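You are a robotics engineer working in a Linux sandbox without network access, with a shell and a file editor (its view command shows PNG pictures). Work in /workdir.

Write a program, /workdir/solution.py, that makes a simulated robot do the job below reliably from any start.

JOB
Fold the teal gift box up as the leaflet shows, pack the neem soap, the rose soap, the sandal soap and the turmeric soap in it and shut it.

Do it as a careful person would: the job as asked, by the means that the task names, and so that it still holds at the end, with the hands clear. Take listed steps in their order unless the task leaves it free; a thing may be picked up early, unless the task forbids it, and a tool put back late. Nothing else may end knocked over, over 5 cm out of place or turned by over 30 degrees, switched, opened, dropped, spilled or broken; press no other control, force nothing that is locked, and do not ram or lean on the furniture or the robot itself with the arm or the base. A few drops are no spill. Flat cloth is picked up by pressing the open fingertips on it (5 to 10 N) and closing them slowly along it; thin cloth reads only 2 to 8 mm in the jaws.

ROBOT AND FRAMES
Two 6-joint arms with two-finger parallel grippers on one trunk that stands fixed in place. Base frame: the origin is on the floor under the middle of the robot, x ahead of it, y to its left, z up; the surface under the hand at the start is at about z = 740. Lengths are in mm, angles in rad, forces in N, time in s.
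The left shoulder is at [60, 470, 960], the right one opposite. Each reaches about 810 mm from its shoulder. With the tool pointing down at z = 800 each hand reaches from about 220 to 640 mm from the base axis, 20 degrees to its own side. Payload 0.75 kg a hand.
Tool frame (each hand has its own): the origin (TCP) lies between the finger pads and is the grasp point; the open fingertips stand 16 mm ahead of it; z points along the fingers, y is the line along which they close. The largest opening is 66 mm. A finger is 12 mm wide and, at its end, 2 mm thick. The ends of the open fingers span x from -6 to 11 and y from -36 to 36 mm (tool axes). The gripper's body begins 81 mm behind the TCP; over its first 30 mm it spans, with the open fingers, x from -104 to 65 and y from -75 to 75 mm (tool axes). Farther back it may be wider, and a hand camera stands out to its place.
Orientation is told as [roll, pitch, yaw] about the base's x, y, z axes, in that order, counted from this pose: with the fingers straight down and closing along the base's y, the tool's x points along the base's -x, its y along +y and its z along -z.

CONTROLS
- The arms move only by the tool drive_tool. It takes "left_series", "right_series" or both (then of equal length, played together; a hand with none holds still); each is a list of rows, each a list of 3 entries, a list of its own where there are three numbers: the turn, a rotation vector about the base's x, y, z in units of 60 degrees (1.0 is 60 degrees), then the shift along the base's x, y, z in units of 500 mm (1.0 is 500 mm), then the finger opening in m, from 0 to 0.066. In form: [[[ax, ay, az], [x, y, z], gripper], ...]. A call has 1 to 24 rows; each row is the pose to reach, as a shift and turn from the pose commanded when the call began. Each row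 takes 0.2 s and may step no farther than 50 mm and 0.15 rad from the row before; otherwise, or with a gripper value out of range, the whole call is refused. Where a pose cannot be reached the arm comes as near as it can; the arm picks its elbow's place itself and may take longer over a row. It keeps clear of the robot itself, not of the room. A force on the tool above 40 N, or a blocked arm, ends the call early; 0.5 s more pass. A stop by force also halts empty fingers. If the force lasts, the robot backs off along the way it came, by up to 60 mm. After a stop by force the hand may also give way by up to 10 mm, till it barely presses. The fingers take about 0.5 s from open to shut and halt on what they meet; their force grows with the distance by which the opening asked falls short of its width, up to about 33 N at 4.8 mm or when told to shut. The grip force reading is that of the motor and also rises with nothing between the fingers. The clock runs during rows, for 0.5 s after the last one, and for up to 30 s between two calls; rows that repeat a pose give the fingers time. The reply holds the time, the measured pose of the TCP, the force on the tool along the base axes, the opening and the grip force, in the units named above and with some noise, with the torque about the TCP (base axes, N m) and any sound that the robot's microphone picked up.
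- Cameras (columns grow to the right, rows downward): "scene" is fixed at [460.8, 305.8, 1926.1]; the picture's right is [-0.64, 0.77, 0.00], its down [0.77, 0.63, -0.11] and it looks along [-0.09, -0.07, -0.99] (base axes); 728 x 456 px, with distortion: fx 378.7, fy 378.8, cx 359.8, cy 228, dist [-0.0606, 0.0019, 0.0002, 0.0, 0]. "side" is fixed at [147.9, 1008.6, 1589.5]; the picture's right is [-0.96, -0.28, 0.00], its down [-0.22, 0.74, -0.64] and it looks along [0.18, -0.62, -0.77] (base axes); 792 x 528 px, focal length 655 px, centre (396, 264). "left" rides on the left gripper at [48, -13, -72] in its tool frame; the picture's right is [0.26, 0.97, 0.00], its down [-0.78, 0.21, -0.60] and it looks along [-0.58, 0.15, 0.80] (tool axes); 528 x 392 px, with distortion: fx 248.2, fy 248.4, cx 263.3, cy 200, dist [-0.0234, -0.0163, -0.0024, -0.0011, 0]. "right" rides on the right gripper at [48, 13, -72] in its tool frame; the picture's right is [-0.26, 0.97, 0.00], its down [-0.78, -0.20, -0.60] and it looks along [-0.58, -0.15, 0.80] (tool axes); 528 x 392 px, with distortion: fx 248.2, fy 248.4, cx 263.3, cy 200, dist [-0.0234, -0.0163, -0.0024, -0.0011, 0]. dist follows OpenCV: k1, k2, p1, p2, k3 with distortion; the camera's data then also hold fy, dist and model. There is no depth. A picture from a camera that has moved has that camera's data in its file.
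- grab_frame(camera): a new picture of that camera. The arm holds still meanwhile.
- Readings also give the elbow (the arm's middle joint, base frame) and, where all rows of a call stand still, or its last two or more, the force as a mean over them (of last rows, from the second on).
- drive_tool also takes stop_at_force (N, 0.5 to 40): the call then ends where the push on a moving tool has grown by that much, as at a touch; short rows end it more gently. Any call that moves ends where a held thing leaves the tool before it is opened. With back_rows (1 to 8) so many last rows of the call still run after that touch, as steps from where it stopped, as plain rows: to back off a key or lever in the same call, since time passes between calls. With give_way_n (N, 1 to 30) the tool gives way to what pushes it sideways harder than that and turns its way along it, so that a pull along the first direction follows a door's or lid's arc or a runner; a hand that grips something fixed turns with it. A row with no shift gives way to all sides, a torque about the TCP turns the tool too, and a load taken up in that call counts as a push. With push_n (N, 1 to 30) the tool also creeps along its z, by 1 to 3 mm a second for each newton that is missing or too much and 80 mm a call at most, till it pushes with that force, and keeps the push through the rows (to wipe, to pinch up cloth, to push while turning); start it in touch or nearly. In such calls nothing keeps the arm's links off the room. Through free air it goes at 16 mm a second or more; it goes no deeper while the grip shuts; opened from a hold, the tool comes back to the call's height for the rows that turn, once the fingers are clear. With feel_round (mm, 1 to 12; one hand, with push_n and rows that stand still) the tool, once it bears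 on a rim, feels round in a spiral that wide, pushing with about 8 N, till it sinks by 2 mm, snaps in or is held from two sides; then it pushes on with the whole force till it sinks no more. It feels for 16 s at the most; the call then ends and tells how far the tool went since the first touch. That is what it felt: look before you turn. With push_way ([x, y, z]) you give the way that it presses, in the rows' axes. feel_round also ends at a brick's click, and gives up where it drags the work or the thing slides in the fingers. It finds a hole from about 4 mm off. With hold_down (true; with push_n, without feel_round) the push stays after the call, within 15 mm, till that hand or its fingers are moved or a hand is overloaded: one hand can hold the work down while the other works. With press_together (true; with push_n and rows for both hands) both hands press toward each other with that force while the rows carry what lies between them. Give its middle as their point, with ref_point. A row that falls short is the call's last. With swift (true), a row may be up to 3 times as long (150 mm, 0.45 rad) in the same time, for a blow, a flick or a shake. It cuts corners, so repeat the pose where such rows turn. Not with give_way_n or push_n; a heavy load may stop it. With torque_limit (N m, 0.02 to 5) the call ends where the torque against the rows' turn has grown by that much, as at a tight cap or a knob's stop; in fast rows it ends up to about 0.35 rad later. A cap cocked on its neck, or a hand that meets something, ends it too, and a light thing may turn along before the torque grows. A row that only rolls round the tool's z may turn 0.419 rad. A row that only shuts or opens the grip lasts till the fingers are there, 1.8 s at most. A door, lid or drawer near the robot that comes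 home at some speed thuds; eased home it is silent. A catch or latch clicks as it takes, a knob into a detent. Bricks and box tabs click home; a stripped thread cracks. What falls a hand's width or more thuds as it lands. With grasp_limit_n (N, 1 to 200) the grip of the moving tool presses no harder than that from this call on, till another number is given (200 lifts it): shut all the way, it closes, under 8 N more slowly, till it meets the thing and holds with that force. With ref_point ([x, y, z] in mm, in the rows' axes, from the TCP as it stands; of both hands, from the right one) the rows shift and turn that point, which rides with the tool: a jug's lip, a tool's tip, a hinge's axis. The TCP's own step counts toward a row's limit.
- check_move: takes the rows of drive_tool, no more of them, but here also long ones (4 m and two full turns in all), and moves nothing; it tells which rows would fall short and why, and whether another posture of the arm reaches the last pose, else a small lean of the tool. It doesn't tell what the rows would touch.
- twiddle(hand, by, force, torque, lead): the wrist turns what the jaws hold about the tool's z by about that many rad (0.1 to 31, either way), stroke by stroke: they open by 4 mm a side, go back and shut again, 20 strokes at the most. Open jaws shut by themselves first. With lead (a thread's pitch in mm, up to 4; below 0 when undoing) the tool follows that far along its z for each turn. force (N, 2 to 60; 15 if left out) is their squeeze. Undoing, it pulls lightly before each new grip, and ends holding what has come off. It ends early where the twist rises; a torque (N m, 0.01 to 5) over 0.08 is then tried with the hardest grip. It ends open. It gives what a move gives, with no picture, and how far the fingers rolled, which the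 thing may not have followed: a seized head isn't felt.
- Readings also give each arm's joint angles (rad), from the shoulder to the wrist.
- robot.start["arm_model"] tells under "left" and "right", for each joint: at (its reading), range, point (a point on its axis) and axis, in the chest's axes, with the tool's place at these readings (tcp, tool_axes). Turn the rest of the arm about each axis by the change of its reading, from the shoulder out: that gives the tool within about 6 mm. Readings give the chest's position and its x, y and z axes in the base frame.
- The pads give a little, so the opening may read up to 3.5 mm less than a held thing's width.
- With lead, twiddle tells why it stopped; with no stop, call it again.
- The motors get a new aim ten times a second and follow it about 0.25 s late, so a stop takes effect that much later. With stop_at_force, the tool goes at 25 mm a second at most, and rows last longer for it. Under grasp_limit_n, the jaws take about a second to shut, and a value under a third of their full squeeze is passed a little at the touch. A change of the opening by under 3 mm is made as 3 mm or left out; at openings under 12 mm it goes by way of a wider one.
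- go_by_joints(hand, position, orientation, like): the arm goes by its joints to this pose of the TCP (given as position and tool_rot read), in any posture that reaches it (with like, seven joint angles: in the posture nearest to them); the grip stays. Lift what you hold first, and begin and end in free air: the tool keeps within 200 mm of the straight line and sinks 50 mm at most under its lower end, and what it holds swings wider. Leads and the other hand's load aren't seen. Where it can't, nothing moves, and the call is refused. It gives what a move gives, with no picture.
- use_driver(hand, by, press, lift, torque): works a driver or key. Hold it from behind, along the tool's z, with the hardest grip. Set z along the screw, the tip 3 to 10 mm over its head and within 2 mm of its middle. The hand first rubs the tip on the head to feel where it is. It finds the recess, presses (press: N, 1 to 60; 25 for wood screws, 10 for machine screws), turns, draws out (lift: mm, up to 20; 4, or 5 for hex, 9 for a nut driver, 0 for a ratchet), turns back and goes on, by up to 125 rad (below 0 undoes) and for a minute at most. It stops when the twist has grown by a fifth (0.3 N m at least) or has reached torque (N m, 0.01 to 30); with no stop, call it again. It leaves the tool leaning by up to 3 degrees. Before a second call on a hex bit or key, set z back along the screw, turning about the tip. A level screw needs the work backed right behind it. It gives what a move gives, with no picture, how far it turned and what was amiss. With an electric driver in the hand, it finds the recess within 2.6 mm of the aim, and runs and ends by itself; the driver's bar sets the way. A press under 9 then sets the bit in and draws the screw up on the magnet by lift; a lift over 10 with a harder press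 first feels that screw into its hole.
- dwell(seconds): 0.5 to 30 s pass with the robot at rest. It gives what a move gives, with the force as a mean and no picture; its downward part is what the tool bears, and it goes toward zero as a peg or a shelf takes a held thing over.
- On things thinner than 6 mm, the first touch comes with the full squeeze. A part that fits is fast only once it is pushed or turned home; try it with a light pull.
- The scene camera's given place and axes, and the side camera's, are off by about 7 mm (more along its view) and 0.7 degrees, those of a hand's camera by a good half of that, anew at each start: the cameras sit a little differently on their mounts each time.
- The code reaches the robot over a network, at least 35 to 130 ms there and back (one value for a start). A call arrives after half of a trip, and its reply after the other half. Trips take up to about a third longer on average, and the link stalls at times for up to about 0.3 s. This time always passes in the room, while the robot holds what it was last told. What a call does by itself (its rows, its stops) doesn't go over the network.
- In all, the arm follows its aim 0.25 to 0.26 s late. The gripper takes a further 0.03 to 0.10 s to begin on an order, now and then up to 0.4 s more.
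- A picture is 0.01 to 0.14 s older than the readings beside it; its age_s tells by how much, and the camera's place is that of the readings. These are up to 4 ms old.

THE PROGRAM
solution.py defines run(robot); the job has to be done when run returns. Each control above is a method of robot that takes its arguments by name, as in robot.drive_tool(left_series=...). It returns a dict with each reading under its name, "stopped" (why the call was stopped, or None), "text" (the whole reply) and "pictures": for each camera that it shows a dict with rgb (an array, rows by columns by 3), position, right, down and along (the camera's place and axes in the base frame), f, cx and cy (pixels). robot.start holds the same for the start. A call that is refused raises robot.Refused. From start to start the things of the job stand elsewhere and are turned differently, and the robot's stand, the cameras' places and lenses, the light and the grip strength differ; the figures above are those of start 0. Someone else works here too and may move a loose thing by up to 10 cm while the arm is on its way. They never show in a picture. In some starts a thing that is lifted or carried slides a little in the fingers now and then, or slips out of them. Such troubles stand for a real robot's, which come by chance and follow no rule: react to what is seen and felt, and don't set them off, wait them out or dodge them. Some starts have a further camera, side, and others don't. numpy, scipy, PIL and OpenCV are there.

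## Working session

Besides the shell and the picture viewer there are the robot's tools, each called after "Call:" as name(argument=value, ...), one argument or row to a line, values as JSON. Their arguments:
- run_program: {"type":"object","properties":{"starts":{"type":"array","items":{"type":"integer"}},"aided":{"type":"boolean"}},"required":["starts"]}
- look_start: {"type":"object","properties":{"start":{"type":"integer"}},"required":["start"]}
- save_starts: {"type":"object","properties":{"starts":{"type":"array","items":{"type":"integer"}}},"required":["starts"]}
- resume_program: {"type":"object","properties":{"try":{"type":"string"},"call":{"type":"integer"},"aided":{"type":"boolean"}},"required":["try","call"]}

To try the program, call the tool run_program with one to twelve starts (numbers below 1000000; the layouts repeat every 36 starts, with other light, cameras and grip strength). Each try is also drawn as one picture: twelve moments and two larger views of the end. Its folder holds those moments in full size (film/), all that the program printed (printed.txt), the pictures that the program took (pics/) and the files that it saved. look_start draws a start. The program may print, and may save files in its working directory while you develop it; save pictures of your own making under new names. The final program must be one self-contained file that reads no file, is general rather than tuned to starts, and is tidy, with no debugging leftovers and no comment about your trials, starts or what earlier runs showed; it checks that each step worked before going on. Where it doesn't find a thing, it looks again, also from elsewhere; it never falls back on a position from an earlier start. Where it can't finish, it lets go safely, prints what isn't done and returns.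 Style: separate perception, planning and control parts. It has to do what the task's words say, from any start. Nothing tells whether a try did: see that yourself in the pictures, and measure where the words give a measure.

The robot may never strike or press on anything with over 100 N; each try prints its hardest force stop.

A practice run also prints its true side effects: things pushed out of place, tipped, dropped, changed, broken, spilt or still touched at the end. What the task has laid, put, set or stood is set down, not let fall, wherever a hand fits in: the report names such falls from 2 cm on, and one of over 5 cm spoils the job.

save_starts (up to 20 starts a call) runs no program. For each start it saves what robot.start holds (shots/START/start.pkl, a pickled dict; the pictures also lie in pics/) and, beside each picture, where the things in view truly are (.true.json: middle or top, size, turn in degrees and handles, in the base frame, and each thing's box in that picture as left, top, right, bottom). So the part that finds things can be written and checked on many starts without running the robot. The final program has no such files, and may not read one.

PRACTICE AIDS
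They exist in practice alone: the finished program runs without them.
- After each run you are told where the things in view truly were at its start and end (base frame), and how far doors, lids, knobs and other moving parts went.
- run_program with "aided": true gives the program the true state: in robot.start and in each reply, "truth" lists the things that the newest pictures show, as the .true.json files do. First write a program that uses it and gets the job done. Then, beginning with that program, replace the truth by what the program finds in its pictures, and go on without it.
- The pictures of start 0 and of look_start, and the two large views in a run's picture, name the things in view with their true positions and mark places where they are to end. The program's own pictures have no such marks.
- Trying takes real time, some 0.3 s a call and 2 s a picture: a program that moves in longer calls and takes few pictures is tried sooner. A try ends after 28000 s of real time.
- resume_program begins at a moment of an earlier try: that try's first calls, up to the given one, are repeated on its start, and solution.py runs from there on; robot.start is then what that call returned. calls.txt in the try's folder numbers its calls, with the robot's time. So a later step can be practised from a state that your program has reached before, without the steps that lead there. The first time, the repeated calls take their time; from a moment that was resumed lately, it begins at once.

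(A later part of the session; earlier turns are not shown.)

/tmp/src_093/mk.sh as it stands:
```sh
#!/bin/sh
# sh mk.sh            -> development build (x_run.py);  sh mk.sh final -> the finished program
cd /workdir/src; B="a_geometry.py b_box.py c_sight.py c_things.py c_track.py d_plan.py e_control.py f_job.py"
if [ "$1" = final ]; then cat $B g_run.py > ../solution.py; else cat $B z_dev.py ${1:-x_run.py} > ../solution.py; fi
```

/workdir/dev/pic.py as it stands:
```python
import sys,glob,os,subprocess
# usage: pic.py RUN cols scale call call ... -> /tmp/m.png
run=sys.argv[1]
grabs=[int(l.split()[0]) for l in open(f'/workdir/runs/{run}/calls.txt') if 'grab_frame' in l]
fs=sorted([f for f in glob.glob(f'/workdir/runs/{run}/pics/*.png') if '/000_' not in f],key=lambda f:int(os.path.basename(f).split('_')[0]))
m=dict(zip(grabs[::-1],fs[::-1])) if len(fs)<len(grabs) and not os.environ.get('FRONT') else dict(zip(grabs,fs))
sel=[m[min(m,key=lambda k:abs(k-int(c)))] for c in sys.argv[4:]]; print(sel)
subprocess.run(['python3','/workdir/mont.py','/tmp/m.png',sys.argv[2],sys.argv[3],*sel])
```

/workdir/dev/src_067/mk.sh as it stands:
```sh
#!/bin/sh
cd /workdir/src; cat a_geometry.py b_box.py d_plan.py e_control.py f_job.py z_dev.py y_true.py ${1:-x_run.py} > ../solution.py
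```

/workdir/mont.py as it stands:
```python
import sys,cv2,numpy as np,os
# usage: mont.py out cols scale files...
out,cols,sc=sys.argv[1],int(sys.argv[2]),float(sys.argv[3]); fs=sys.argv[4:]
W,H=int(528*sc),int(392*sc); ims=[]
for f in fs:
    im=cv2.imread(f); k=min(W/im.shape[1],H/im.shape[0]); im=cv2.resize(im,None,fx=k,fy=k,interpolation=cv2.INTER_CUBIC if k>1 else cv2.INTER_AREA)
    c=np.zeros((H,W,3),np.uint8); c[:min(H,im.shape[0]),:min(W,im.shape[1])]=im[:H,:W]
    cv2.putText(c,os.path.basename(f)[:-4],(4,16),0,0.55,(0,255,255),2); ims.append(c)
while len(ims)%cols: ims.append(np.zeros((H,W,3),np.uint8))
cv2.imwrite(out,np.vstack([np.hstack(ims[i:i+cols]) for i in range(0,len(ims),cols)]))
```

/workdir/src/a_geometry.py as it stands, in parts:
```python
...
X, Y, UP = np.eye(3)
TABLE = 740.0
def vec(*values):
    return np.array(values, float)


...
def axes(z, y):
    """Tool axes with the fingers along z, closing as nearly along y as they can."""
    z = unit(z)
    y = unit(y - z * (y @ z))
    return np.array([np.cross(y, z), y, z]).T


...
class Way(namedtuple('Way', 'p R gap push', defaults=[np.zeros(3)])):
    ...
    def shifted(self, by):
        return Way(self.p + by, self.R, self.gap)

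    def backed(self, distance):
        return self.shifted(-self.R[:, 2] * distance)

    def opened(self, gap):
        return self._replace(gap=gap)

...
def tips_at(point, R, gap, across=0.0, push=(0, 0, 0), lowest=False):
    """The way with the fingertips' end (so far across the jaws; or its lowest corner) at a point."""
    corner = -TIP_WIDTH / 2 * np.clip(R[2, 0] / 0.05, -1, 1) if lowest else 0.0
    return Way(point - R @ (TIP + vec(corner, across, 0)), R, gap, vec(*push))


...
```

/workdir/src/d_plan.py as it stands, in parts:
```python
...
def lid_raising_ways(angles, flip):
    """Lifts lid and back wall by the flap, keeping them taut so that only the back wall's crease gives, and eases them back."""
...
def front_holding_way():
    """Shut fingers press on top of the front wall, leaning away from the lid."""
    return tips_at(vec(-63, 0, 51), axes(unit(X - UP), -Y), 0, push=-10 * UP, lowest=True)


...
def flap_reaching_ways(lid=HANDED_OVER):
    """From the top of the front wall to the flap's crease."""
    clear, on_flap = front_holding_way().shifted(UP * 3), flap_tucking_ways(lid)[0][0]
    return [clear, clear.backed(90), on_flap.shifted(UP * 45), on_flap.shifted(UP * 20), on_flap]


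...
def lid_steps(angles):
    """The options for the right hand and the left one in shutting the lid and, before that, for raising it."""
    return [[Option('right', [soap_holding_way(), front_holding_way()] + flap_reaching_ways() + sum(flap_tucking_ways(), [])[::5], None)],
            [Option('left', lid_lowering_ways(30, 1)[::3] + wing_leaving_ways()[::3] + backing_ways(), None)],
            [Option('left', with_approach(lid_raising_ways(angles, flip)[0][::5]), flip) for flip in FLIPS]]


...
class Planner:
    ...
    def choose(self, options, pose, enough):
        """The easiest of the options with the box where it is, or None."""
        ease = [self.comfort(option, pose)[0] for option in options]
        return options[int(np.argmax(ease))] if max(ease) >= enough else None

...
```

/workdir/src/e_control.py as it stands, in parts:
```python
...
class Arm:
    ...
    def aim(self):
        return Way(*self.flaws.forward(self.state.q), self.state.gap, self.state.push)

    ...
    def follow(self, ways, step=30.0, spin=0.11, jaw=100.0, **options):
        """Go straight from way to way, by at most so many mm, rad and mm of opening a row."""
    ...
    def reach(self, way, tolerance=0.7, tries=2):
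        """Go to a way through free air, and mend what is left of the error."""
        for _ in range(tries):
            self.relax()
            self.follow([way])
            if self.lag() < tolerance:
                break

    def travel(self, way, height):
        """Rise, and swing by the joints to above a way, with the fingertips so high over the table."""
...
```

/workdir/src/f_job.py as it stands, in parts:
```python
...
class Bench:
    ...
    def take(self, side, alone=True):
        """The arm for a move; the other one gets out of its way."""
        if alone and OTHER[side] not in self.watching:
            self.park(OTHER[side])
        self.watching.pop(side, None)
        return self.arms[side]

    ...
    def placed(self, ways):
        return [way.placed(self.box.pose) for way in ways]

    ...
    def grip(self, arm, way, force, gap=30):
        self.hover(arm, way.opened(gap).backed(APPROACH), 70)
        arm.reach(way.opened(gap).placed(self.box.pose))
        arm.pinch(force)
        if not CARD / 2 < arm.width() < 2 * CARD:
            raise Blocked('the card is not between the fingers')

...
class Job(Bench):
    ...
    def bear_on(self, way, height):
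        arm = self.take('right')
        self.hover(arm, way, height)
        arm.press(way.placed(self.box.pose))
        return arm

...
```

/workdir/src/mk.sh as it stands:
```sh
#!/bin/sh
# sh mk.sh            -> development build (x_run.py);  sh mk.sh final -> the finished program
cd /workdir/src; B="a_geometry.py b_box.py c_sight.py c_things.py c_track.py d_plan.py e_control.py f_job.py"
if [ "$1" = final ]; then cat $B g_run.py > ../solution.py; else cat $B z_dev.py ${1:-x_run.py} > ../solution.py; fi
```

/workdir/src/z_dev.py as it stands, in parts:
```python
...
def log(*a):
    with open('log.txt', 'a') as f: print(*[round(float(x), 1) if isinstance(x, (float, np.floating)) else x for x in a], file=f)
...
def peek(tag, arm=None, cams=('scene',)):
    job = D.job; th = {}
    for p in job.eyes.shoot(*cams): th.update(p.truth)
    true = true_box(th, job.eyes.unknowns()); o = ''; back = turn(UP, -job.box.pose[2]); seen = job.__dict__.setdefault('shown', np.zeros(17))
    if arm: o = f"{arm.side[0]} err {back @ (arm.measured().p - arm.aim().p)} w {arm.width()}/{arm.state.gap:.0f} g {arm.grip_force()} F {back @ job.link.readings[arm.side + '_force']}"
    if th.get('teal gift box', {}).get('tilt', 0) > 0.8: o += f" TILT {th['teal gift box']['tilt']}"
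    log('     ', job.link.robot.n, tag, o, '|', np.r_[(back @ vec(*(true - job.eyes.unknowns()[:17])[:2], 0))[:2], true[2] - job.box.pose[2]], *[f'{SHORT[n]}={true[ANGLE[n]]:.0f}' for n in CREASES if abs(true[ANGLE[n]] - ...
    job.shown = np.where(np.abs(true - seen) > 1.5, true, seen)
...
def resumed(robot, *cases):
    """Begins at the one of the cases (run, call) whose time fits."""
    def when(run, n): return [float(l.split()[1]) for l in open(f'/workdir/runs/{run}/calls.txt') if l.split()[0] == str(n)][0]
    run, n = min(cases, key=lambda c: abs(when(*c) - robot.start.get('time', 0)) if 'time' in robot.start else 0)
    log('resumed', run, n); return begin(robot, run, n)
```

```bash
cd /workdir; for r in runs/099_*; do echo $r; cat $r/log.txt | cut -c1-170; done
```

```text
runs/099_start27
resumed 096_start27 692
== shutting the lid
  close_lid
      710 taken r err [-1.  1.  9.] w 56.2/56 g 0.0 F [ 4. -4.  7.] | [-11.  -2.   1.] fw=89 wt=92 iw=87 bw=90 l=56 f=64 ls=90 lfe=90 lbe=90 lw=87 rs=90 rw=92
      715 backed l err [ 2. -2.  7.] w 49.1/50 g 0.0 F [ 9. 12.  6.] | [-5. -2.  1.]
      719 tuck3 r err [0. 3. 3.] w 49.0/49 g 0.4 F [ 18. -19.  -1.] | [-2. -2.  1.] l=62 f=68
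      723 tuck5 r err [1. 3. 3.] w 39.8/39 g 1.8 F [ 13. -18.  -1.] | [-1. -2.  1.] bw=88 f=101
      727 tuck6 r err [2. 3. 4.] w 32.9/33 g 1.9 F [ 12. -17.  -2.] | [-1. -2.  1.] f=117
      731 tuck8 r err [4. 3. 7.] w 32.8/33 g 1.0 F [ 10. -16.  -2.] | [-1. -2.  1.]
      735 tuck11 r err [ 4.  3. 11.] w 32.8/32 g 1.5 F [ 1. -3.  7.] | [-1. -2.  1.] l=68
      740 tuck16 r err [ 7.  1. 13.] w 28.2/28 g 3.9 F [-12.  15.   4.] | [-1. -4.  1.] l=72 f=115
      744 tuck21 r err [ 4. -0. 12.] w 43.4/42 g 0.1 F [-15.  16.   2.] | [-2. -4.  1.] bw=90 f=68
      748 tuck26 r err [ 4. -2. 14.] w 43.3/44 g 0.1 F [-17.  16.   4.] | [-2. -4.  1.] l=82 f=54
756 t1530 look [399 -17  90] e [-1.2  1.9  0.6] 216/37  fw=84(89) wt=86(92) bw=47 l=50(47) f=35(54) lw=56(56) rw=99(92) 4.2s
  close_lid
      772 taken r err [ 3. -3.  7.] w 55.6/56 g 0.1 F [ 4. -6.  7.] | [-55. -60.  34.] bw=38 l=60 f=116 lbe=87 lw=55 rbe=86
      777 backed l err [ 3. -2.  3.] w 50.0/50 g 0.6 F [10. 12.  5.] | [-53. -57.  35.] bw=42 l=46 f=67
      781 tuck3 r err [ 5.  2. -3.] w 48.8/49 g 0.0 F [ 19. -19.  -2.] | [-53. -57.  35.]
      785 tuck5 r err [ 8.  5. -3.] w 38.9/39 g 0.0 F [ 17. -18.  -4.] | [-53. -57.  35.]
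      789 tuck6 r err [10.  5. -2.] w 33.8/33 g 0.1 F [ 10. -11.  -6.] | [-53. -57.  35.]
      793 tuck8 r err [ 9.  5. -0.] w 33.8/33 g 0.1 F [ 14. -18.  -6.] | [-53. -57.  35.]
      797 tuck11 r err [9. 3. 4.] w 33.8/32 g 0.0 F [ 3. -5.  5.] | [-53. -57.  35.]
      801 tuck16 r err [6. 5. 0.] w 27.8/28 g 0.0 F [-9. 13.  1.] | [-53. -57.  35.]
      805 tuck21 r err [3. 2. 3.] w 42.8/42 g 0.0 F [-14.  17.   1.] | [-53. -57.  35.]
      809 tuck26 r err [3. 0. 2.] w 42.8/44 g 0.1 F [-18.  17.   2.] | [-53. -57.  35.]
817 t1604 look [453 -73 126] e [-2.2  1.5  0.4] 182/13  fw=84(89) wt=86(94) bw=42 l=46(45) f=65(68) ls=95(91) lbe=81(87) lw=55(55) rw=94 5.4s
  carry [400.   0.  85.]
   pinch 2.0 27.8
830 t1637 look [398   0  85] e [-1.3  2.3  0.2] 193/0  fw=84(89) wt=86(94) 1.3s
  close_lid
      846 taken r err [ 1. -5. 14.] w 55.9/56 g 0.1 F [ 5. -6.  7.] | [-59. -79.  40.] wt=95 iw=84 bw=38 l=53 f=111
      851 backed l err [-1. -6.  0.] w 49.4/50 g 0.4 F [ 9. 13.  5.] | [-59. -77.  41.] bw=40 l=43 f=67
      855 tuck3 r err [ 2.  4. -6.] w 48.2/49 g 0.0 F [ 21. -17.  -3.] | [-60. -76.  41.]
      859 tuck5 r err [ 6.  4. -3.] w 39.4/39 g 0.0 F [ 19. -16.  -4.] | [-60. -76.  41.]
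      863 tuck6 r err [ 8.  4. -2.] w 33.4/33 g 0.0 F [ 18. -15.  -5.] | [-60. -76.  41.]
      867 tuck8 r err [ 7.  3. -1.] w 33.4/33 g 0.1 F [ 15. -15.  -7.] | [-60. -76.  41.]
      871 tuck11 r err [6. 3. 4.] w 33.4/32 g 0.1 F [ 3. -3.  4.] | [-60. -76.  41.]
      875 tuck16 r err [5. 1. 4.] w 27.4/28 g 0.1 F [-13.  12.   2.] | [-60. -76.  41.] ls=92
      879 tuck21 r err [ 1. -1.  3.] w 43.1/42 g 0.0 F [-18.  14.   2.] | [-60. -76.  41.]
      883 tuck26 r err [ 1. -1.  3.] w 43.1/44 g 0.0 F [-13.  10.   3.] | [-60. -76.  41.]
891 t1709 look [466 -68 127] e [-2.5  1.7 -0.2] 176/10  fw=84(89) wt=86(95) bw=43 l=38(43) f=67(68) ls=98(92) lbe=81(88) lw=55(55) rw=93 4.6s
  carry [400.   0.  85.]
   pinch 2.0 28.6
904 t1742 look [401  -1  85] e [-2.4  3.   0.3] 209/12  fw=84(89) wt=86(95) 1.2s
  close_lid
      920 taken r err [ 7. -1. 29.] w 56.8/56 g 7.2 F [ 22. -17.  14.] | [-41. -36.  15.] bw=69 l=59 f=77 lbe=89
      925 backed l err [-1. -1. -2.] w 49.3/50 g 0.0 F [ 8. 13.  7.] | [-35. -36.  15.]
      930 tuck3 r err [9. 1. 3.] w 49.4/49 g 2.5 F [ 7. -4. 10.] | [-55. -34.   9.] f=122 rw=90
      934 tuck5 r err [ 8.  1. -2.] w 37.7/39 g 2.6 F [ 16. -14.   1.] | [-58. -34.   8.] f=135
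      939 tuck6 r err [ 8.  6. -1.] w 26.3/33 g 7.5 F [ 10. -10.  -1.] | [-80. -32.   4.] bw=58 l=53 f=82
      943 tuck8 r err [ 7.  7. -8.] w 33.8/33 g 0.7 F [ 16. -14.  -4.] | [-80. -32.   4.] bw=61 l=59 f=76 rbe=88
      947 tuck11 r err [14.  7.  3.] w 33.2/32 g 5.2 F [ 11. -10.  10.] | [-81. -32.   3.] l=62 f=88 rbe=91
      952 tuck16 r err [7. 4. 9.] w 28.4/28 g 1.3 F [ 15. -13.  -6.] | [-98. -34.   2.] l=59 f=87 rbe=88
      956 tuck21 r err [ 8. -1. 16.] w 43.1/42 g 2.7 F [-15.  14.   4.] | [-101.  -33.    1.] bw=63 l=46 f=75
      960 tuck26 r err [10. -1. 20.] w 43.3/44 g 3.5 F [-14.  14.   6.] | [-121.  -34.    1.] bw=38 l=67 f=78
968 t1818 look [ 423 -129   87] e [-0.6  2.7  0.2] 229/11  fw=83(90) wt=83(95) bw=54 l=41(48) f=79(76) ls=98(92) lw=55(55) rw=94(88) 5.0s
  carry [400.   0.  85.]
   pinch 2.0 27.9
981 t1854 look [395   1  85] e [-2.   2.1  0.1] 275/7  fw=83(89) wt=83(95) iw=90(84) l=41(48) 1.3s
  close_lid
      997 taken r err [ 6. -2. 15.] w 53.2/56 g 2.2 F [-2.  1. 10.] | [-32. -25.  11.] bw=78 l=60 f=86 lw=52
      1002 backed l err [ 3. -1.  0.] w 49.4/50 g 0.1 F [ 8. 13.  6.] | [-27. -24.  11.] bw=80 f=92 lw=44
      1006 tuck3 r err [1. 1. 2.] w 48.6/49 g 0.5 F [ 20. -16.   1.] | [-32. -21.   8.] l=62 f=113 lw=41
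      1010 tuck5 r err [5. 3. 1.] w 36.7/39 g 1.4 F [ 16. -17.  -2.] | [-23. -20.   9.] f=126
      1015 tuck6 r err [7. 3. 1.] w 33.6/33 g 1.9 F [ 6. -6.  0.] | [-20. -19.   9.] f=135 lw=43
      1020 tuck8 r err [8. 3. 5.] w 33.7/33 g 3.8 F [ 12. -12.   2.] | [-21. -19.   8.] bw=82 lw=38
      1025 tuck11 r err [6. 4. 2.] w 31.7/32 g 2.6 F [ 2. -3.  9.] | [-21. -18.   8.] bw=85 l=73 f=140 lw=20
      1029 tuck16 r err [6. 4. 2.] w 28.6/28 g 5.5 F [-13.  13.   7.] | [-24. -17.   7.] l=80 f=145 lw=8
      1033 tuck21 r err [ 6.  3. -1.] w 43.7/42 g 3.2 F [-14.  13.   4.] | [-25. -17.   7.] bw=86 l=82 f=112 lw=3
      1037 tuck26 r err [5. 1. 3.] w 45.8/44 g 5.8 F [-19.  15.   7.] | [-24. -18.   7.] l=92 f=98 lw=-25
1045 t1929 look [410 -28  91] e [-0.2  1.6  0.1] 307/6  wt=83(95) iw=90(84) bw=87 l=85(86) f=92(91) ls=92(90) lw=-10(-10) rw=94 4.5s
  press_lid
1056 t1952 look [409 -29  91] e [nan nan nan] 287/7  wt=83(95) iw=90(84) bw=88 l=83(86) f=92(92) lw=-10(-8) rw=94(88) 3.5s
```

```bash
cd /workdir; sed -n '692,712p;756,773p' runs/099_start27/calls.txt | cut -c1-150; ls runs/099_start27/pics | head -5; ls runs/099_start27/film; python3 dev/pic.py 099_start27 3 1.0 708 709 710 770 771 772
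```

```text
692 1454.1 s grab_frame
693 1459.6 s drive_tool
694 1463.5 s drive_tool
695 1463.6 s grab_frame
696 1465.1 s drive_tool
697 1465.9 s drive_tool
698 1467.2 s drive_tool
699 1469.7 s drive_tool
700 1471.2 s drive_tool
701 1472.0 s drive_tool
702 1477.4 s drive_tool
703 1482.5 s drive_tool
704 1483.5 s drive_tool
705 1484.3 s drive_tool
706 1486.9 s drive_tool
707 1492.3 s drive_tool
708 1492.4 s grab_frame
709 1492.6 s grab_frame
710 1492.7 s grab_frame
711 1496.0 s drive_tool
712 1497.6 s drive_tool
756 1530.4 s grab_frame
757 1539.7 s drive_tool
758 1542.8 s drive_tool
759 1542.9 s grab_frame
760 1544.8 s drive_tool
761 1545.5 s drive_tool
762 1546.9 s drive_tool
763 1549.8 s drive_tool
764 1550.9 s drive_tool
765 1551.7 s drive_tool
766 1557.7 s drive_tool
767 1559.2 s drive_tool
768 1561.8 s drive_tool
769 1567.2 s drive_tool
770 1567.3 s grab_frame
771 1567.5 s grab_frame
772 1567.6 s grab_frame
773 1570.4 s drive_tool
1000_left.json
1000_left.png
1001_right.json
1001_right.png
1003_scene.json
00_1454s.png
01_1505s.png
02_1574s.png
03_1604s.png
04_1682s.png
05_1742s.png
06_1797s.png
07_1833s.png
08_1894s.png
09_1902s.png
10_1912s.png
11_1952s.png
['/workdir/runs/099_start27/pics/766_scene.png', '/workdir/runs/099_start27/pics/767_left.png', '/workdir/runs/099_start27/pics/768_right.png', '/workdir/runs/099_start27/pics/828_scene.png', '/workdir/runs/099_start27/pics/829_left.png', '/workdir/runs/099_start27/pics/830_right.png']
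```

```bash
cd /workdir; cat mont.py; python3 - <<'EOF'
import cv2,numpy as np
P='/workdir/runs/099_start27/pics/'
rows=[]
for a in (766,828):
    s=cv2.imread(P+f'{a}_scene.png'); l=cv2.imread(P+f'{a+1}_left.png'); r=cv2.imread(P+f'{a+2}_right.png')
    h,w=s.shape[:2]
    s=cv2.resize(s[130:330,150:420],(528,392),interpolation=cv2.INTER_CUBIC)
    rows.append(np.hstack([s,cv2.resize(l,(528,392)),cv2.resize(r,(528,392))]))
cv2.imwrite('/tmp/m.png',np.vstack(rows))
EOF
```

```text
import sys,cv2,numpy as np,os
# usage: mont.py out cols scale files...
out,cols,sc=sys.argv[1],int(sys.argv[2]),float(sys.argv[3]); fs=sys.argv[4:]
W,H=int(528*sc),int(392*sc); ims=[]
for f in fs:
    im=cv2.imread(f); k=min(W/im.shape[1],H/im.shape[0]); im=cv2.resize(im,None,fx=k,fy=k,interpolation=cv2.INTER_CUBIC if k>1 else cv2.INTER_AREA)
    c=np.zeros((H,W,3),np.uint8); c[:min(H,im.shape[0]),:min(W,im.shape[1])]=im[:H,:W]
    cv2.putText(c,os.path.basename(f)[:-4],(4,16),0,0.55,(0,255,255),2); ims.append(c)
while len(ims)%cols: ims.append(np.zeros((H,W,3),np.uint8))
cv2.imwrite(out,np.vstack([np.hstack(ims[i:i+cols]) for i in range(0,len(ims),cols)]))
```

View /tmp/m.png

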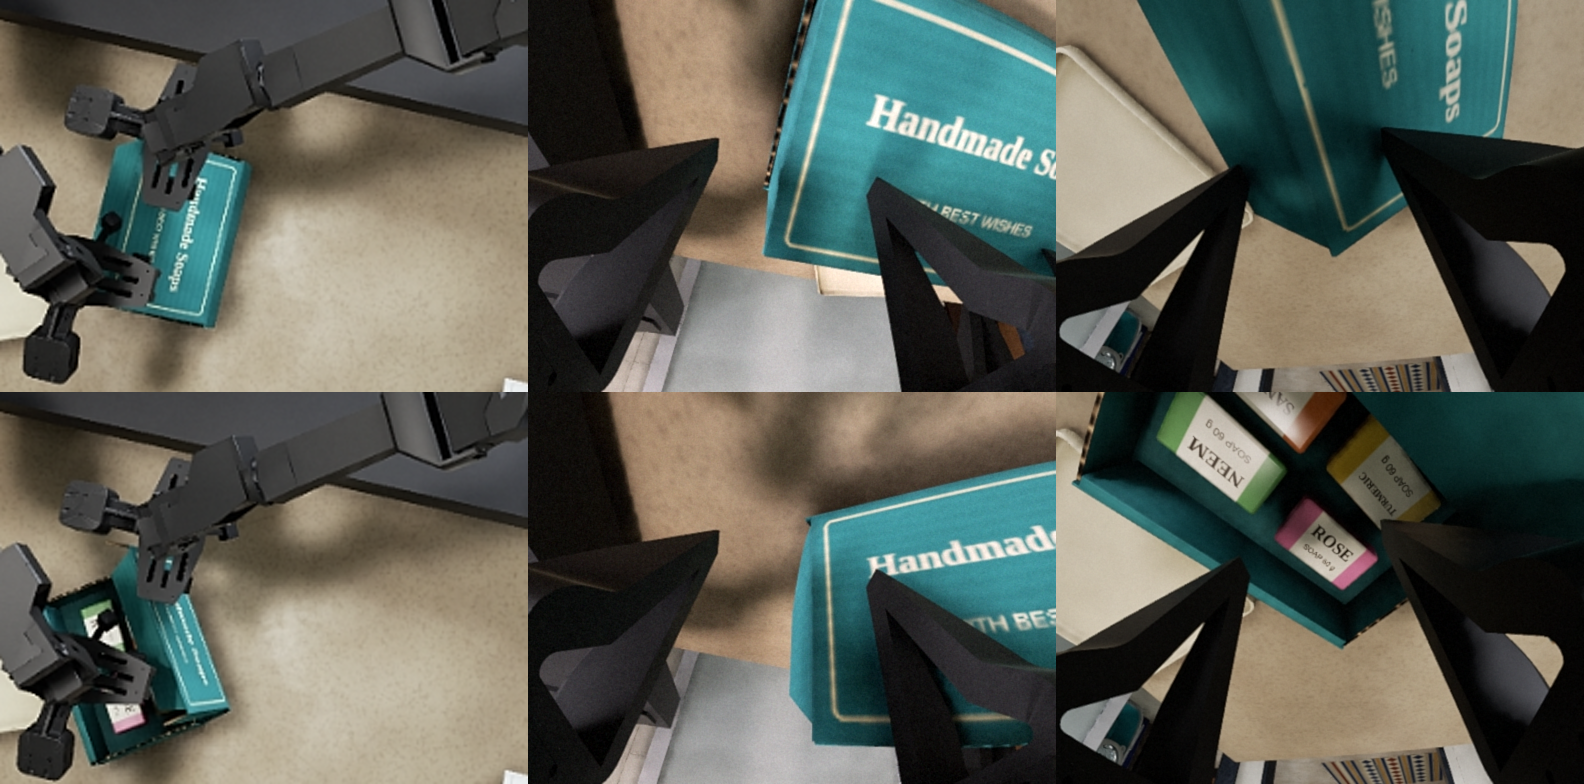

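```bash
cd /workdir/src; cat > x_stop.py <<'EOF'
def watch(job):
    plain = job.link.robot.robot.drive_tool
    class Spy:
        def __getattr__(s, n): return getattr(real, n)
        def drive_tool(s, **kw):
            r = real.drive_tool(**kw)
            with np.printoptions(precision=1):
                log('   call', job.link.robot.n + 1, [k[0] + str(len(v)) for k, v in kw.items() if 'series' in k], *[f"{k[0]} p{np.array(r[k + '_position'])} F{np.int32(r[k + '_force'])}" for k in ('left', 'right')], (r['stopped'] or '')[:60])
            return r
    real = job.link.robot.robot; job.link.robot.robot = Spy()
def run(robot):
    job = resumed(robot, ('096_start27', 692)); watch(job); self = job
    right, left = self.bear_on(front_holding_way(), 80), self.take('left', alone=False)
    peek('holder', right)
    up, back = lid_raising_ways(self.box.angles, self.planner.choose(lid_steps(self.box.angles)[2], self.box.pose, -1).choice)
    log('pinch and slip')
    self.grip(left, up[0], 3)
    left.follow([left.aim().backed(40)], step=5, grasp_limit_n=2)
    peek('after slip', left); peek('holder', right)
    left.follow([left.aim().opened(30).shifted(UP * 30)]); left.follow([left.aim().shifted(UP * -20)]); peek('down', left)
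    log('force stop')
    w = tips_at(vec(330, 280, TABLE), axes(-UP, Y), 0)
    left.travel(w, 190); left.reach(w.shifted(UP * 6))
    with suppress(Blocked): left.follow([w.shifted(UP * -25)], step=3, stop_at_force=15)
    peek('holder', right)
    left.follow([w.shifted(UP * 50)]); peek('up', left); left.follow([w.shifted(UP * 30)]); peek('down', left)
    right.follow(self.placed(flap_reaching_ways()[:2])); peek('up', right); right.follow([right.aim().shifted(UP * -15)]); peek('down', right)
EOF
sh mk.sh x_stop.py
```

```text
(no output)
```

Call:
resume_program(
  try="096_start27",
  call=692,
  aided=true,
)

```text
start 27: the program ran to its end; ended at 1500 s after 33 calls; force stops 0; side effects: soap dish was pushed out of place; picture: runs/100_start27/film.png
truly, at the start (base frame, mm): teal gift box middle [310.0, 192.0, 741.0], turned -85.0 degrees; neem soap middle [394.0, -195.0, 754.0], turned 115.0 degrees; teal gift box inside top [312.0, 192.0, 743.0], turned -85.0 degrees; rose soap middle [472.0, -163.0, 754.0], turned 110.0 degrees; sandal soap middle [355.0, -98.0, 754.0], turned 108.0 degrees; turmeric soap middle [433.0, -67.0, 754.0], turned 114.0 degrees; guest soap tray middle [413.0, -131.0, 747.0], turned 22.0 degrees; teal gift box right side middle [322.0, 66.0, 741.0], turned to 0.0 degrees (shut 90.0, open 0.0); teal gift box right back ear middle [412.0, 75.0, 741.0], turned to 0.0 degrees (shut 90.0, open 0.0); teal gift box back wall middle [400.0, 200.0, 741.0], turned to -0.0 degrees (shut 90.0, open 0.0); teal gift box right front ear middle [230.0, 58.0, 741.0], turned to -0.0 degrees (shut 90.0, open 0.0); teal gift box front wall middle [220.0, 183.0, 741.0], turned to -0.0 degrees (shut 90.0, open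 0.0); teal gift box wall top middle [192.0, 180.0, 741.0], turned to -0.0 degrees (shut 90.0, open 0.0); teal gift box inner wall middle [166.0, 178.0, 741.0], turned to -0.0 degrees (shut 90.0, open 0.0); teal gift box right lid wing middle [499.0, 94.0, 741.0], turned to 0.0 degrees (shut 90.0, open 0.0); teal gift box lid middle [485.0, 208.0, 741.0], turned to -0.0 degrees (shut 90.0, open 0.0)
truly, at the end (base frame, mm): teal gift box middle [384.0, -18.0, 741.0], turned -1.0 degrees; neem soap middle [342.0, -33.0, 753.0], turned 180.0 degrees; teal gift box inside top [384.0, -16.0, 743.0], turned -1.0 degrees; rose soap middle [426.0, -36.0, 753.0], turned -1.0 degrees; sandal soap middle [341.0, 17.0, 753.0], turned 179.0 degrees; turmeric soap middle [424.0, 19.0, 753.0], turned 176.0 degrees; teal gift box lid flap middle [386.0, 218.0, 819.0], turned to 40.1 degrees (shut 90.0, open 0.0); teal gift box wall top middle [383.0, -82.0, 789.0], turned to 91.9 degrees (shut 90.0, open 0.0); teal gift box front wall middle [383.0, -85.0, 766.0], turned to 89.4 degrees (shut 90.0, open 0.0); teal gift box inner wall middle [383.0, -78.0, 766.0], turned to 87.2 degrees (shut 90.0, open 0.0); teal gift box left lid wing middle [276.0, 150.0, 794.0], turned to 46.1 degrees (shut 90.0, open 0.0); teal gift box lid middle [386.0, 151.0, 781.0], turned to -2.0 degrees (shut 90.0, open 0.0); teal gift box right side middle [485.0, -19.0, 766.0], turned to 90.4 degrees (shut 90.0, open 0.0); teal gift box left side middle [282.0, -17.0, 766.0], turned to 89.5 degrees (shut 90.0, open 0.0); guest soap tray middle [491.0, -278.0, 747.0], turned 22.0 degrees; teal gift box right lid wing middle [482.0, 146.0, 799.0], turned to 91.8 degrees (shut 90.0, open 0.0)
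truly, parts that move: teal gift box right side turns from 90 (shut) to 0 (open) degrees: 0 at the start, 0 to 90.4 on the way, 90.4 at the end; teal gift box right back ear turns from 90 (shut) to 0 (open) degrees: 0 at the start, 0 to 86 on the way, 86 at the end; teal gift box back wall turns from 90 (shut) to 0 (open) degrees: -0 at the start, -0 to 29.9 on the way, 24.2 at the end; teal gift box right front ear turns from 90 (shut) to 0 (open) degrees: -0 at the start, -0 to -0 on the way, -0 at the end; teal gift box front wall turns from 90 (shut) to 0 (open) degrees: -0 at the start, -0 to 89.5 on the way, 89.4 at the end; teal gift box wall top turns from 90 (shut) to 0 (open) degrees: -0 at the start, -0 to 91.9 on the way, 91.9 at the end; teal gift box inner wall turns from 90 (shut) to 0 (open) degrees: -0 at the start, -0 to 88.3 on the way, 87.2 at the end; teal gift box right lid wing turns from 90 (shut) to 0 (open) degrees: 0 at the start, 0 to 91.8 on the way, 91.8 at the end
```

```bash
cd /workdir; for r in runs/100_*; do echo $r; cat $r/log.txt | cut -c1-190; done
```

```text
runs/100_start27
resumed 096_start27 692
   call 693 ['r23'] l p[ 254.8  407.4 1082.6] F[ 5 -3  0] r p[ 408.9 -155.6  920.4] F[0 0 4] 
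   call 694 ['r17'] l p[ 254.5  407.7 1082.9] F[ 4 -2  0] r p[377.  -82.4 893.6] F[1 0 5] 
   call 696 ['r4'] l p[ 254.4  407.7 1082.9] F[ 3 -2  0] r p[372.4 -80.9 804.4] F[1 0 5] 
   call 697 ['r1'] l p[ 254.4  407.7 1082.9] F[ 3 -2  0] r p[374.3 -78.5 802.2] F[-11  -8   5] 
   call 698 ['r4'] l p[ 254.3  407.8 1083. ] F[ 4 -1  1] r p[374.  -77.8 797.2] F[-5 -3 14] 
      699 holder r err [ 2. -1. -2.] w 0.0/0 g 4.9 F [-3.  5. 14.] | [-3. -1. -1.] fw=89 wt=91 iw=88 bw=30 ls=89 lbe=86 rs=90 rbe=86
pinch and slip
   call 700 ['l24'] l p[384.7 213.9 901.9] F[-10   7   0] r p[374.1 -77.3 796.9] F[-2 -1 13] 
   call 702 ['l2'] l p[379.6 212.6 863.4] F[ 3 -1  5] r p[374.2 -77.4 796.8] F[-2 -1 13] 
   call 703 ['l1'] l p[381.  209.8 861.7] F[-7  7  1] r p[374.2 -77.4 796.8] F[-2  0 13] 
   call 704 ['l6'] l p[381.8 208.6 862.5] F[-2  3  3] r p[374.2 -77.3 796.7] F[-1 -1 13] 
   pinch 2.8 5.2
   call 705 ['l9'] l p[379.5 211.2 897.7] F[  0  -5 -12] r p[374.8 -77.2 797.1] F[-1 -1 13] 
      706 after slip l err [-6.  0. -4.] w 5.0/0 g 3.3 F [ -5.   1. -12.] TILT 7 | [ 2. -1.  0.] f=34 lw=46 rw=92
      707 holder r err [ 2. -2. -2.] w 0.0/0 g 5.5 F [-2.  2. 13.] TILT 7 | [ 2. -1.  0.]
   call 708 ['l2'] l p[380.7 216.  931.3] F[ 0  0 -8] r p[374.6 -77.  796.8] F[-1 -1 13] 
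   call 709 ['l1'] l p[381.4 217.3 913. ] F[ 0 -2  5] r p[374.6 -77.  796.7] F[-1  0 13] 
      710 down l err [ 0. -1.  1.] w 29.6/30 g 0.1 F [-3. -1.  6.] | [-4. -1.  0.] f=40
force stop
   call 711 ['l24'] l p[332.3 276.3 944.7] F[12 -8 -1] r p[374.6 -77.  796.7] F[-1  0 13] 
   call 712 ['l4'] l p[324.  284.3 944.8] F[11 -8  0] r p[374.6 -77.  796.7] F[-2  0 13] 
   call 713 ['l7'] l p[326.3 282.1 763.5] F[ 2 -2  5] r p[374.6 -77.  796.7] F[-1  0 13] 
   call 714 ['l1'] l p[324.3 283.8 761.3] F[ 5 -3  1] r p[374.6 -77.  796.7] F[-2  0 13] 
   call 715 ['l11'] l p[324.3 283.8 756.4] F[-3  2 -1] r p[374.6 -76.9 796.5] F[-1 -1  2] stopped in row 5 (left hand): the force on the tool changed 
  !! 715 ['l'] stopped in row 5 (left hand): the force on the tool changed by as much [] [-3  2 -1]
   call 716 ['r2'] l p[324.2 284.  756.5] F[-3  2  0] r p[374.6 -77.1 796.8] F[ 5  5 10] 
      717 holder r err [-0.  0.  0.] w 0.0/0 g 5.1 F [ 5. -5. 10.] | [-4. -1.  0.] l=-2
   call 718 ['l2'] l p[327.8 281.1 806.1] F[-2  0 -8] r p[374.6 -77.2 796.8] F[ 5  5 10] 
      719 up l err [-3. -3. -1.] w 0.0/0 g 9.5 F [ 0.  2. -9.] | [-4. -1.  0.]
   call 720 ['l1'] l p[325.9 283.1 787.6] F[ 1 -3  5] r p[374.5 -77.2 796.8] F[ 4  4 10] 
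      721 down l err [-0. -1.  1.] w 0.0/0 g 9.7 F [-3. -2.  6.] | [-4. -1.  0.]
   call 722 ['r6'] l p[325.5 283.6 785.7] F[ 1 -1  5] r p[ 375.1 -146.2  864.9] F[12  8 -6] 
      723 up r err [-2.  0.  1.] w 0.0/0 g 5.6 F [  8. -12.  -6.] | [-7.  0. -1.]
   call 724 ['r1'] l p[325.3 283.8 785.5] F[0 0 5] r p[ 376.2 -147.1  852.2] F[2 2 5] 
      725 down r err [-3. -1.  3.] w 0.0/0 g 5.3 F [ 2. -2.  5.] | [-7.  0. -1.]
```

```bash
cd /workdir/src; cat c_track.py
```

```text
# ---- Keeping track

CAMERAS = ('scene', 'left', 'right')
CAMERA_SPREAD = np.r_[8, 8, 8, 10, 10, 10, [4, 4, 4, 5, 5, 5, 15, 8, 8, 50, 50, 50, 3, 3, 3, 4, 4] * 2]
AIMING_STEPS = np.concatenate([UNKNOWNS[ERRORS['scene']][3:] * 8] + [UNKNOWNS[ERRORS[side]][9:12] * 40 for side in SHOULDER])
SWEEPS = {name: np.arange(-50 if name.endswith('ear') else 0, 111, 10) for name in CREASES}   # where creases are looked for


class Box:
    def __init__(self):
        self.pose, self.angles = vec(350, 150, 0), dict.fromkeys(CREASES, 0.0)

    def height(self):
        return footprint(self.angles)[:, 2].max()

    def middle(self):
        edges = footprint(self.angles)
        return place(self.pose, (edges.min(0) + edges.max(0)) / 2)


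def tool_axes(readings, side):
    return Rotation.from_euler('xyz', readings[side + '_tool_rot']).as_matrix() @ FINGERS_DOWN


def merit(fit):
    return fit.agreeing - fit.contradicted


def is_sound(fit):
    return fit.agreeing > 40 and fit.contradicted < 0.5 * fit.agreeing


class Eyes:
    """Takes the pictures, and keeps what they tell of the box and of the cameras' errors."""

    def __init__(self, robot):
        self.robot, self.box, self.errors, self.mounts = robot, Box(), np.zeros(len(CAMERA_SPREAD)), {}
        self.worked = set()   # the creases that may no longer be flat
        for side in SHOULDER:
            camera, tool = Picture(side, robot.start['pictures'][side]), tool_axes(robot.start, side)
            self.mounts[side] = tool.T @ (camera.p - robot.start[side + '_position']), tool.T @ camera.R

    def shoot(self, *cameras):
        return [Picture(camera, self.robot.grab_frame(camera=camera)['pictures'][camera], self.mounts.get(camera))
                for camera in cameras]

    def unknowns(self, angles=()):
        return np.r_[self.box.pose, list({**self.box.angles, **dict(angles)}.values()), self.errors]

    def views(self, pictures):
        return views_of(pictures, self.unknowns())

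    def flaws(self, side):
        return Flaws(side, self.unknowns()[ERRORS[side]][6:])

    def adopt(self, fit):
        """Takes a fit over if it agrees with the pictures."""
        if is_sound(fit):
            self.box.pose, self.box.angles = fit.x[POSE].copy(), dict(zip(CREASES, fit.x[ANGLES]))
            self.errors = fit.x[ANGLES.stop:]
        return is_sound(fit)

    def calibrate(self, pictures, search=False):
        """Finds the flat blank and, from its outline, how far the cameras and the joints' readings are off."""
        def refine(x):
            x = climb(lambda x: likeness(views_of(pictures, x), x), x, np.r_[POSE_STEPS / 2, AIMING_STEPS], 2)[0]
            spread = np.r_[50, 50, 10, np.zeros(len(CREASES)), CAMERA_SPREAD]
            return fit_edges(pictures, x, x * (np.arange(len(x)) < ANGLES.stop), spread, (16, 12, 8, 5, 3, 2, 2))

        starts = search_table(self.views(pictures), self.unknowns()) if search else [self.unknowns()]
        return self.adopt(max(map(refine, starts), key=merit))

    def locate(self, pictures, guesses):
        """Finds the box, whose angles are likely to be as before but for one of the guesses."""
        views = self.views(pictures)
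        loose = [name for name in CREASES if any(name in guess for guess in guesses)]
        steps = np.r_[POSE_STEPS / 4, UNKNOWNS[[ANGLE[name] for name in loose]] * 8]
        freedom = np.array([name in loose for name in CREASES])
        self.worked |= set(loose)

        def score(expected, x):
            change = np.abs(x - expected)[ANGLES]
            return likeness(views, x) - np.where(freedom, 0.8 * change, np.minimum(6 * change, 120 + 0.5 * change)).sum()

        def on_edges(x, expected):
            free = freedom | (np.abs(x - expected)[ANGLES] > 0)
            return fit_edges(pictures, x, x, np.r_[20, 20, 5, 2 + 4 * free, 0 * self.errors], (5, 3, 2, 2))

        def refine(starts):
            """The likeliest shape; or one of the guesses as it stands, where that agrees much better with the edges."""
            rough = [climb(partial(score, x), x, POSE_STEPS / 2, 2)[0] for x in starts]
            expected, (x, _) = max(((x, climb(partial(score, x), x, steps * 2, 2)) for x in rough), key=lambda pair: pair[1][1])
            for name in sorted(filter(self.worked.__contains__, SWEEPS), key=lambda name: name not in loose):
                x = max([x, *(x + UNKNOWNS[ANGLE[name]] * (angle - x[ANGLE[name]]) for angle in SWEEPS[name])],
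                        key=partial(score, expected))
            changed = np.abs(x - expected)[ANGLES] > 0
            x = climb(partial(score, expected), x, np.r_[POSE_STEPS / 8, UNKNOWNS[ANGLES][changed | freedom] * 5], 1)[0]
            likeliest = on_edges(x, expected)
            return max([likeliest, *(on_edges(x, x) for x in rough)], key=lambda fit: merit(fit) + 25 * (fit is likeliest))

        starts = [self.unknowns(guess) for guess in guesses]
        return self.adopt(refine(starts)) or self.adopt(refine([x for start in starts for x in search_table(views, start)]))

    def box_is_in_place(self, pictures):
        x = self.unknowns()
        score = partial(likeness, self.views(pictures))
        best, value = climb(score, x, POSE_STEPS / 2, 2)
        return np.abs((best - x)[POSE] / (9, 9, 4)).max() < 1 or value < score(x) + 60
```

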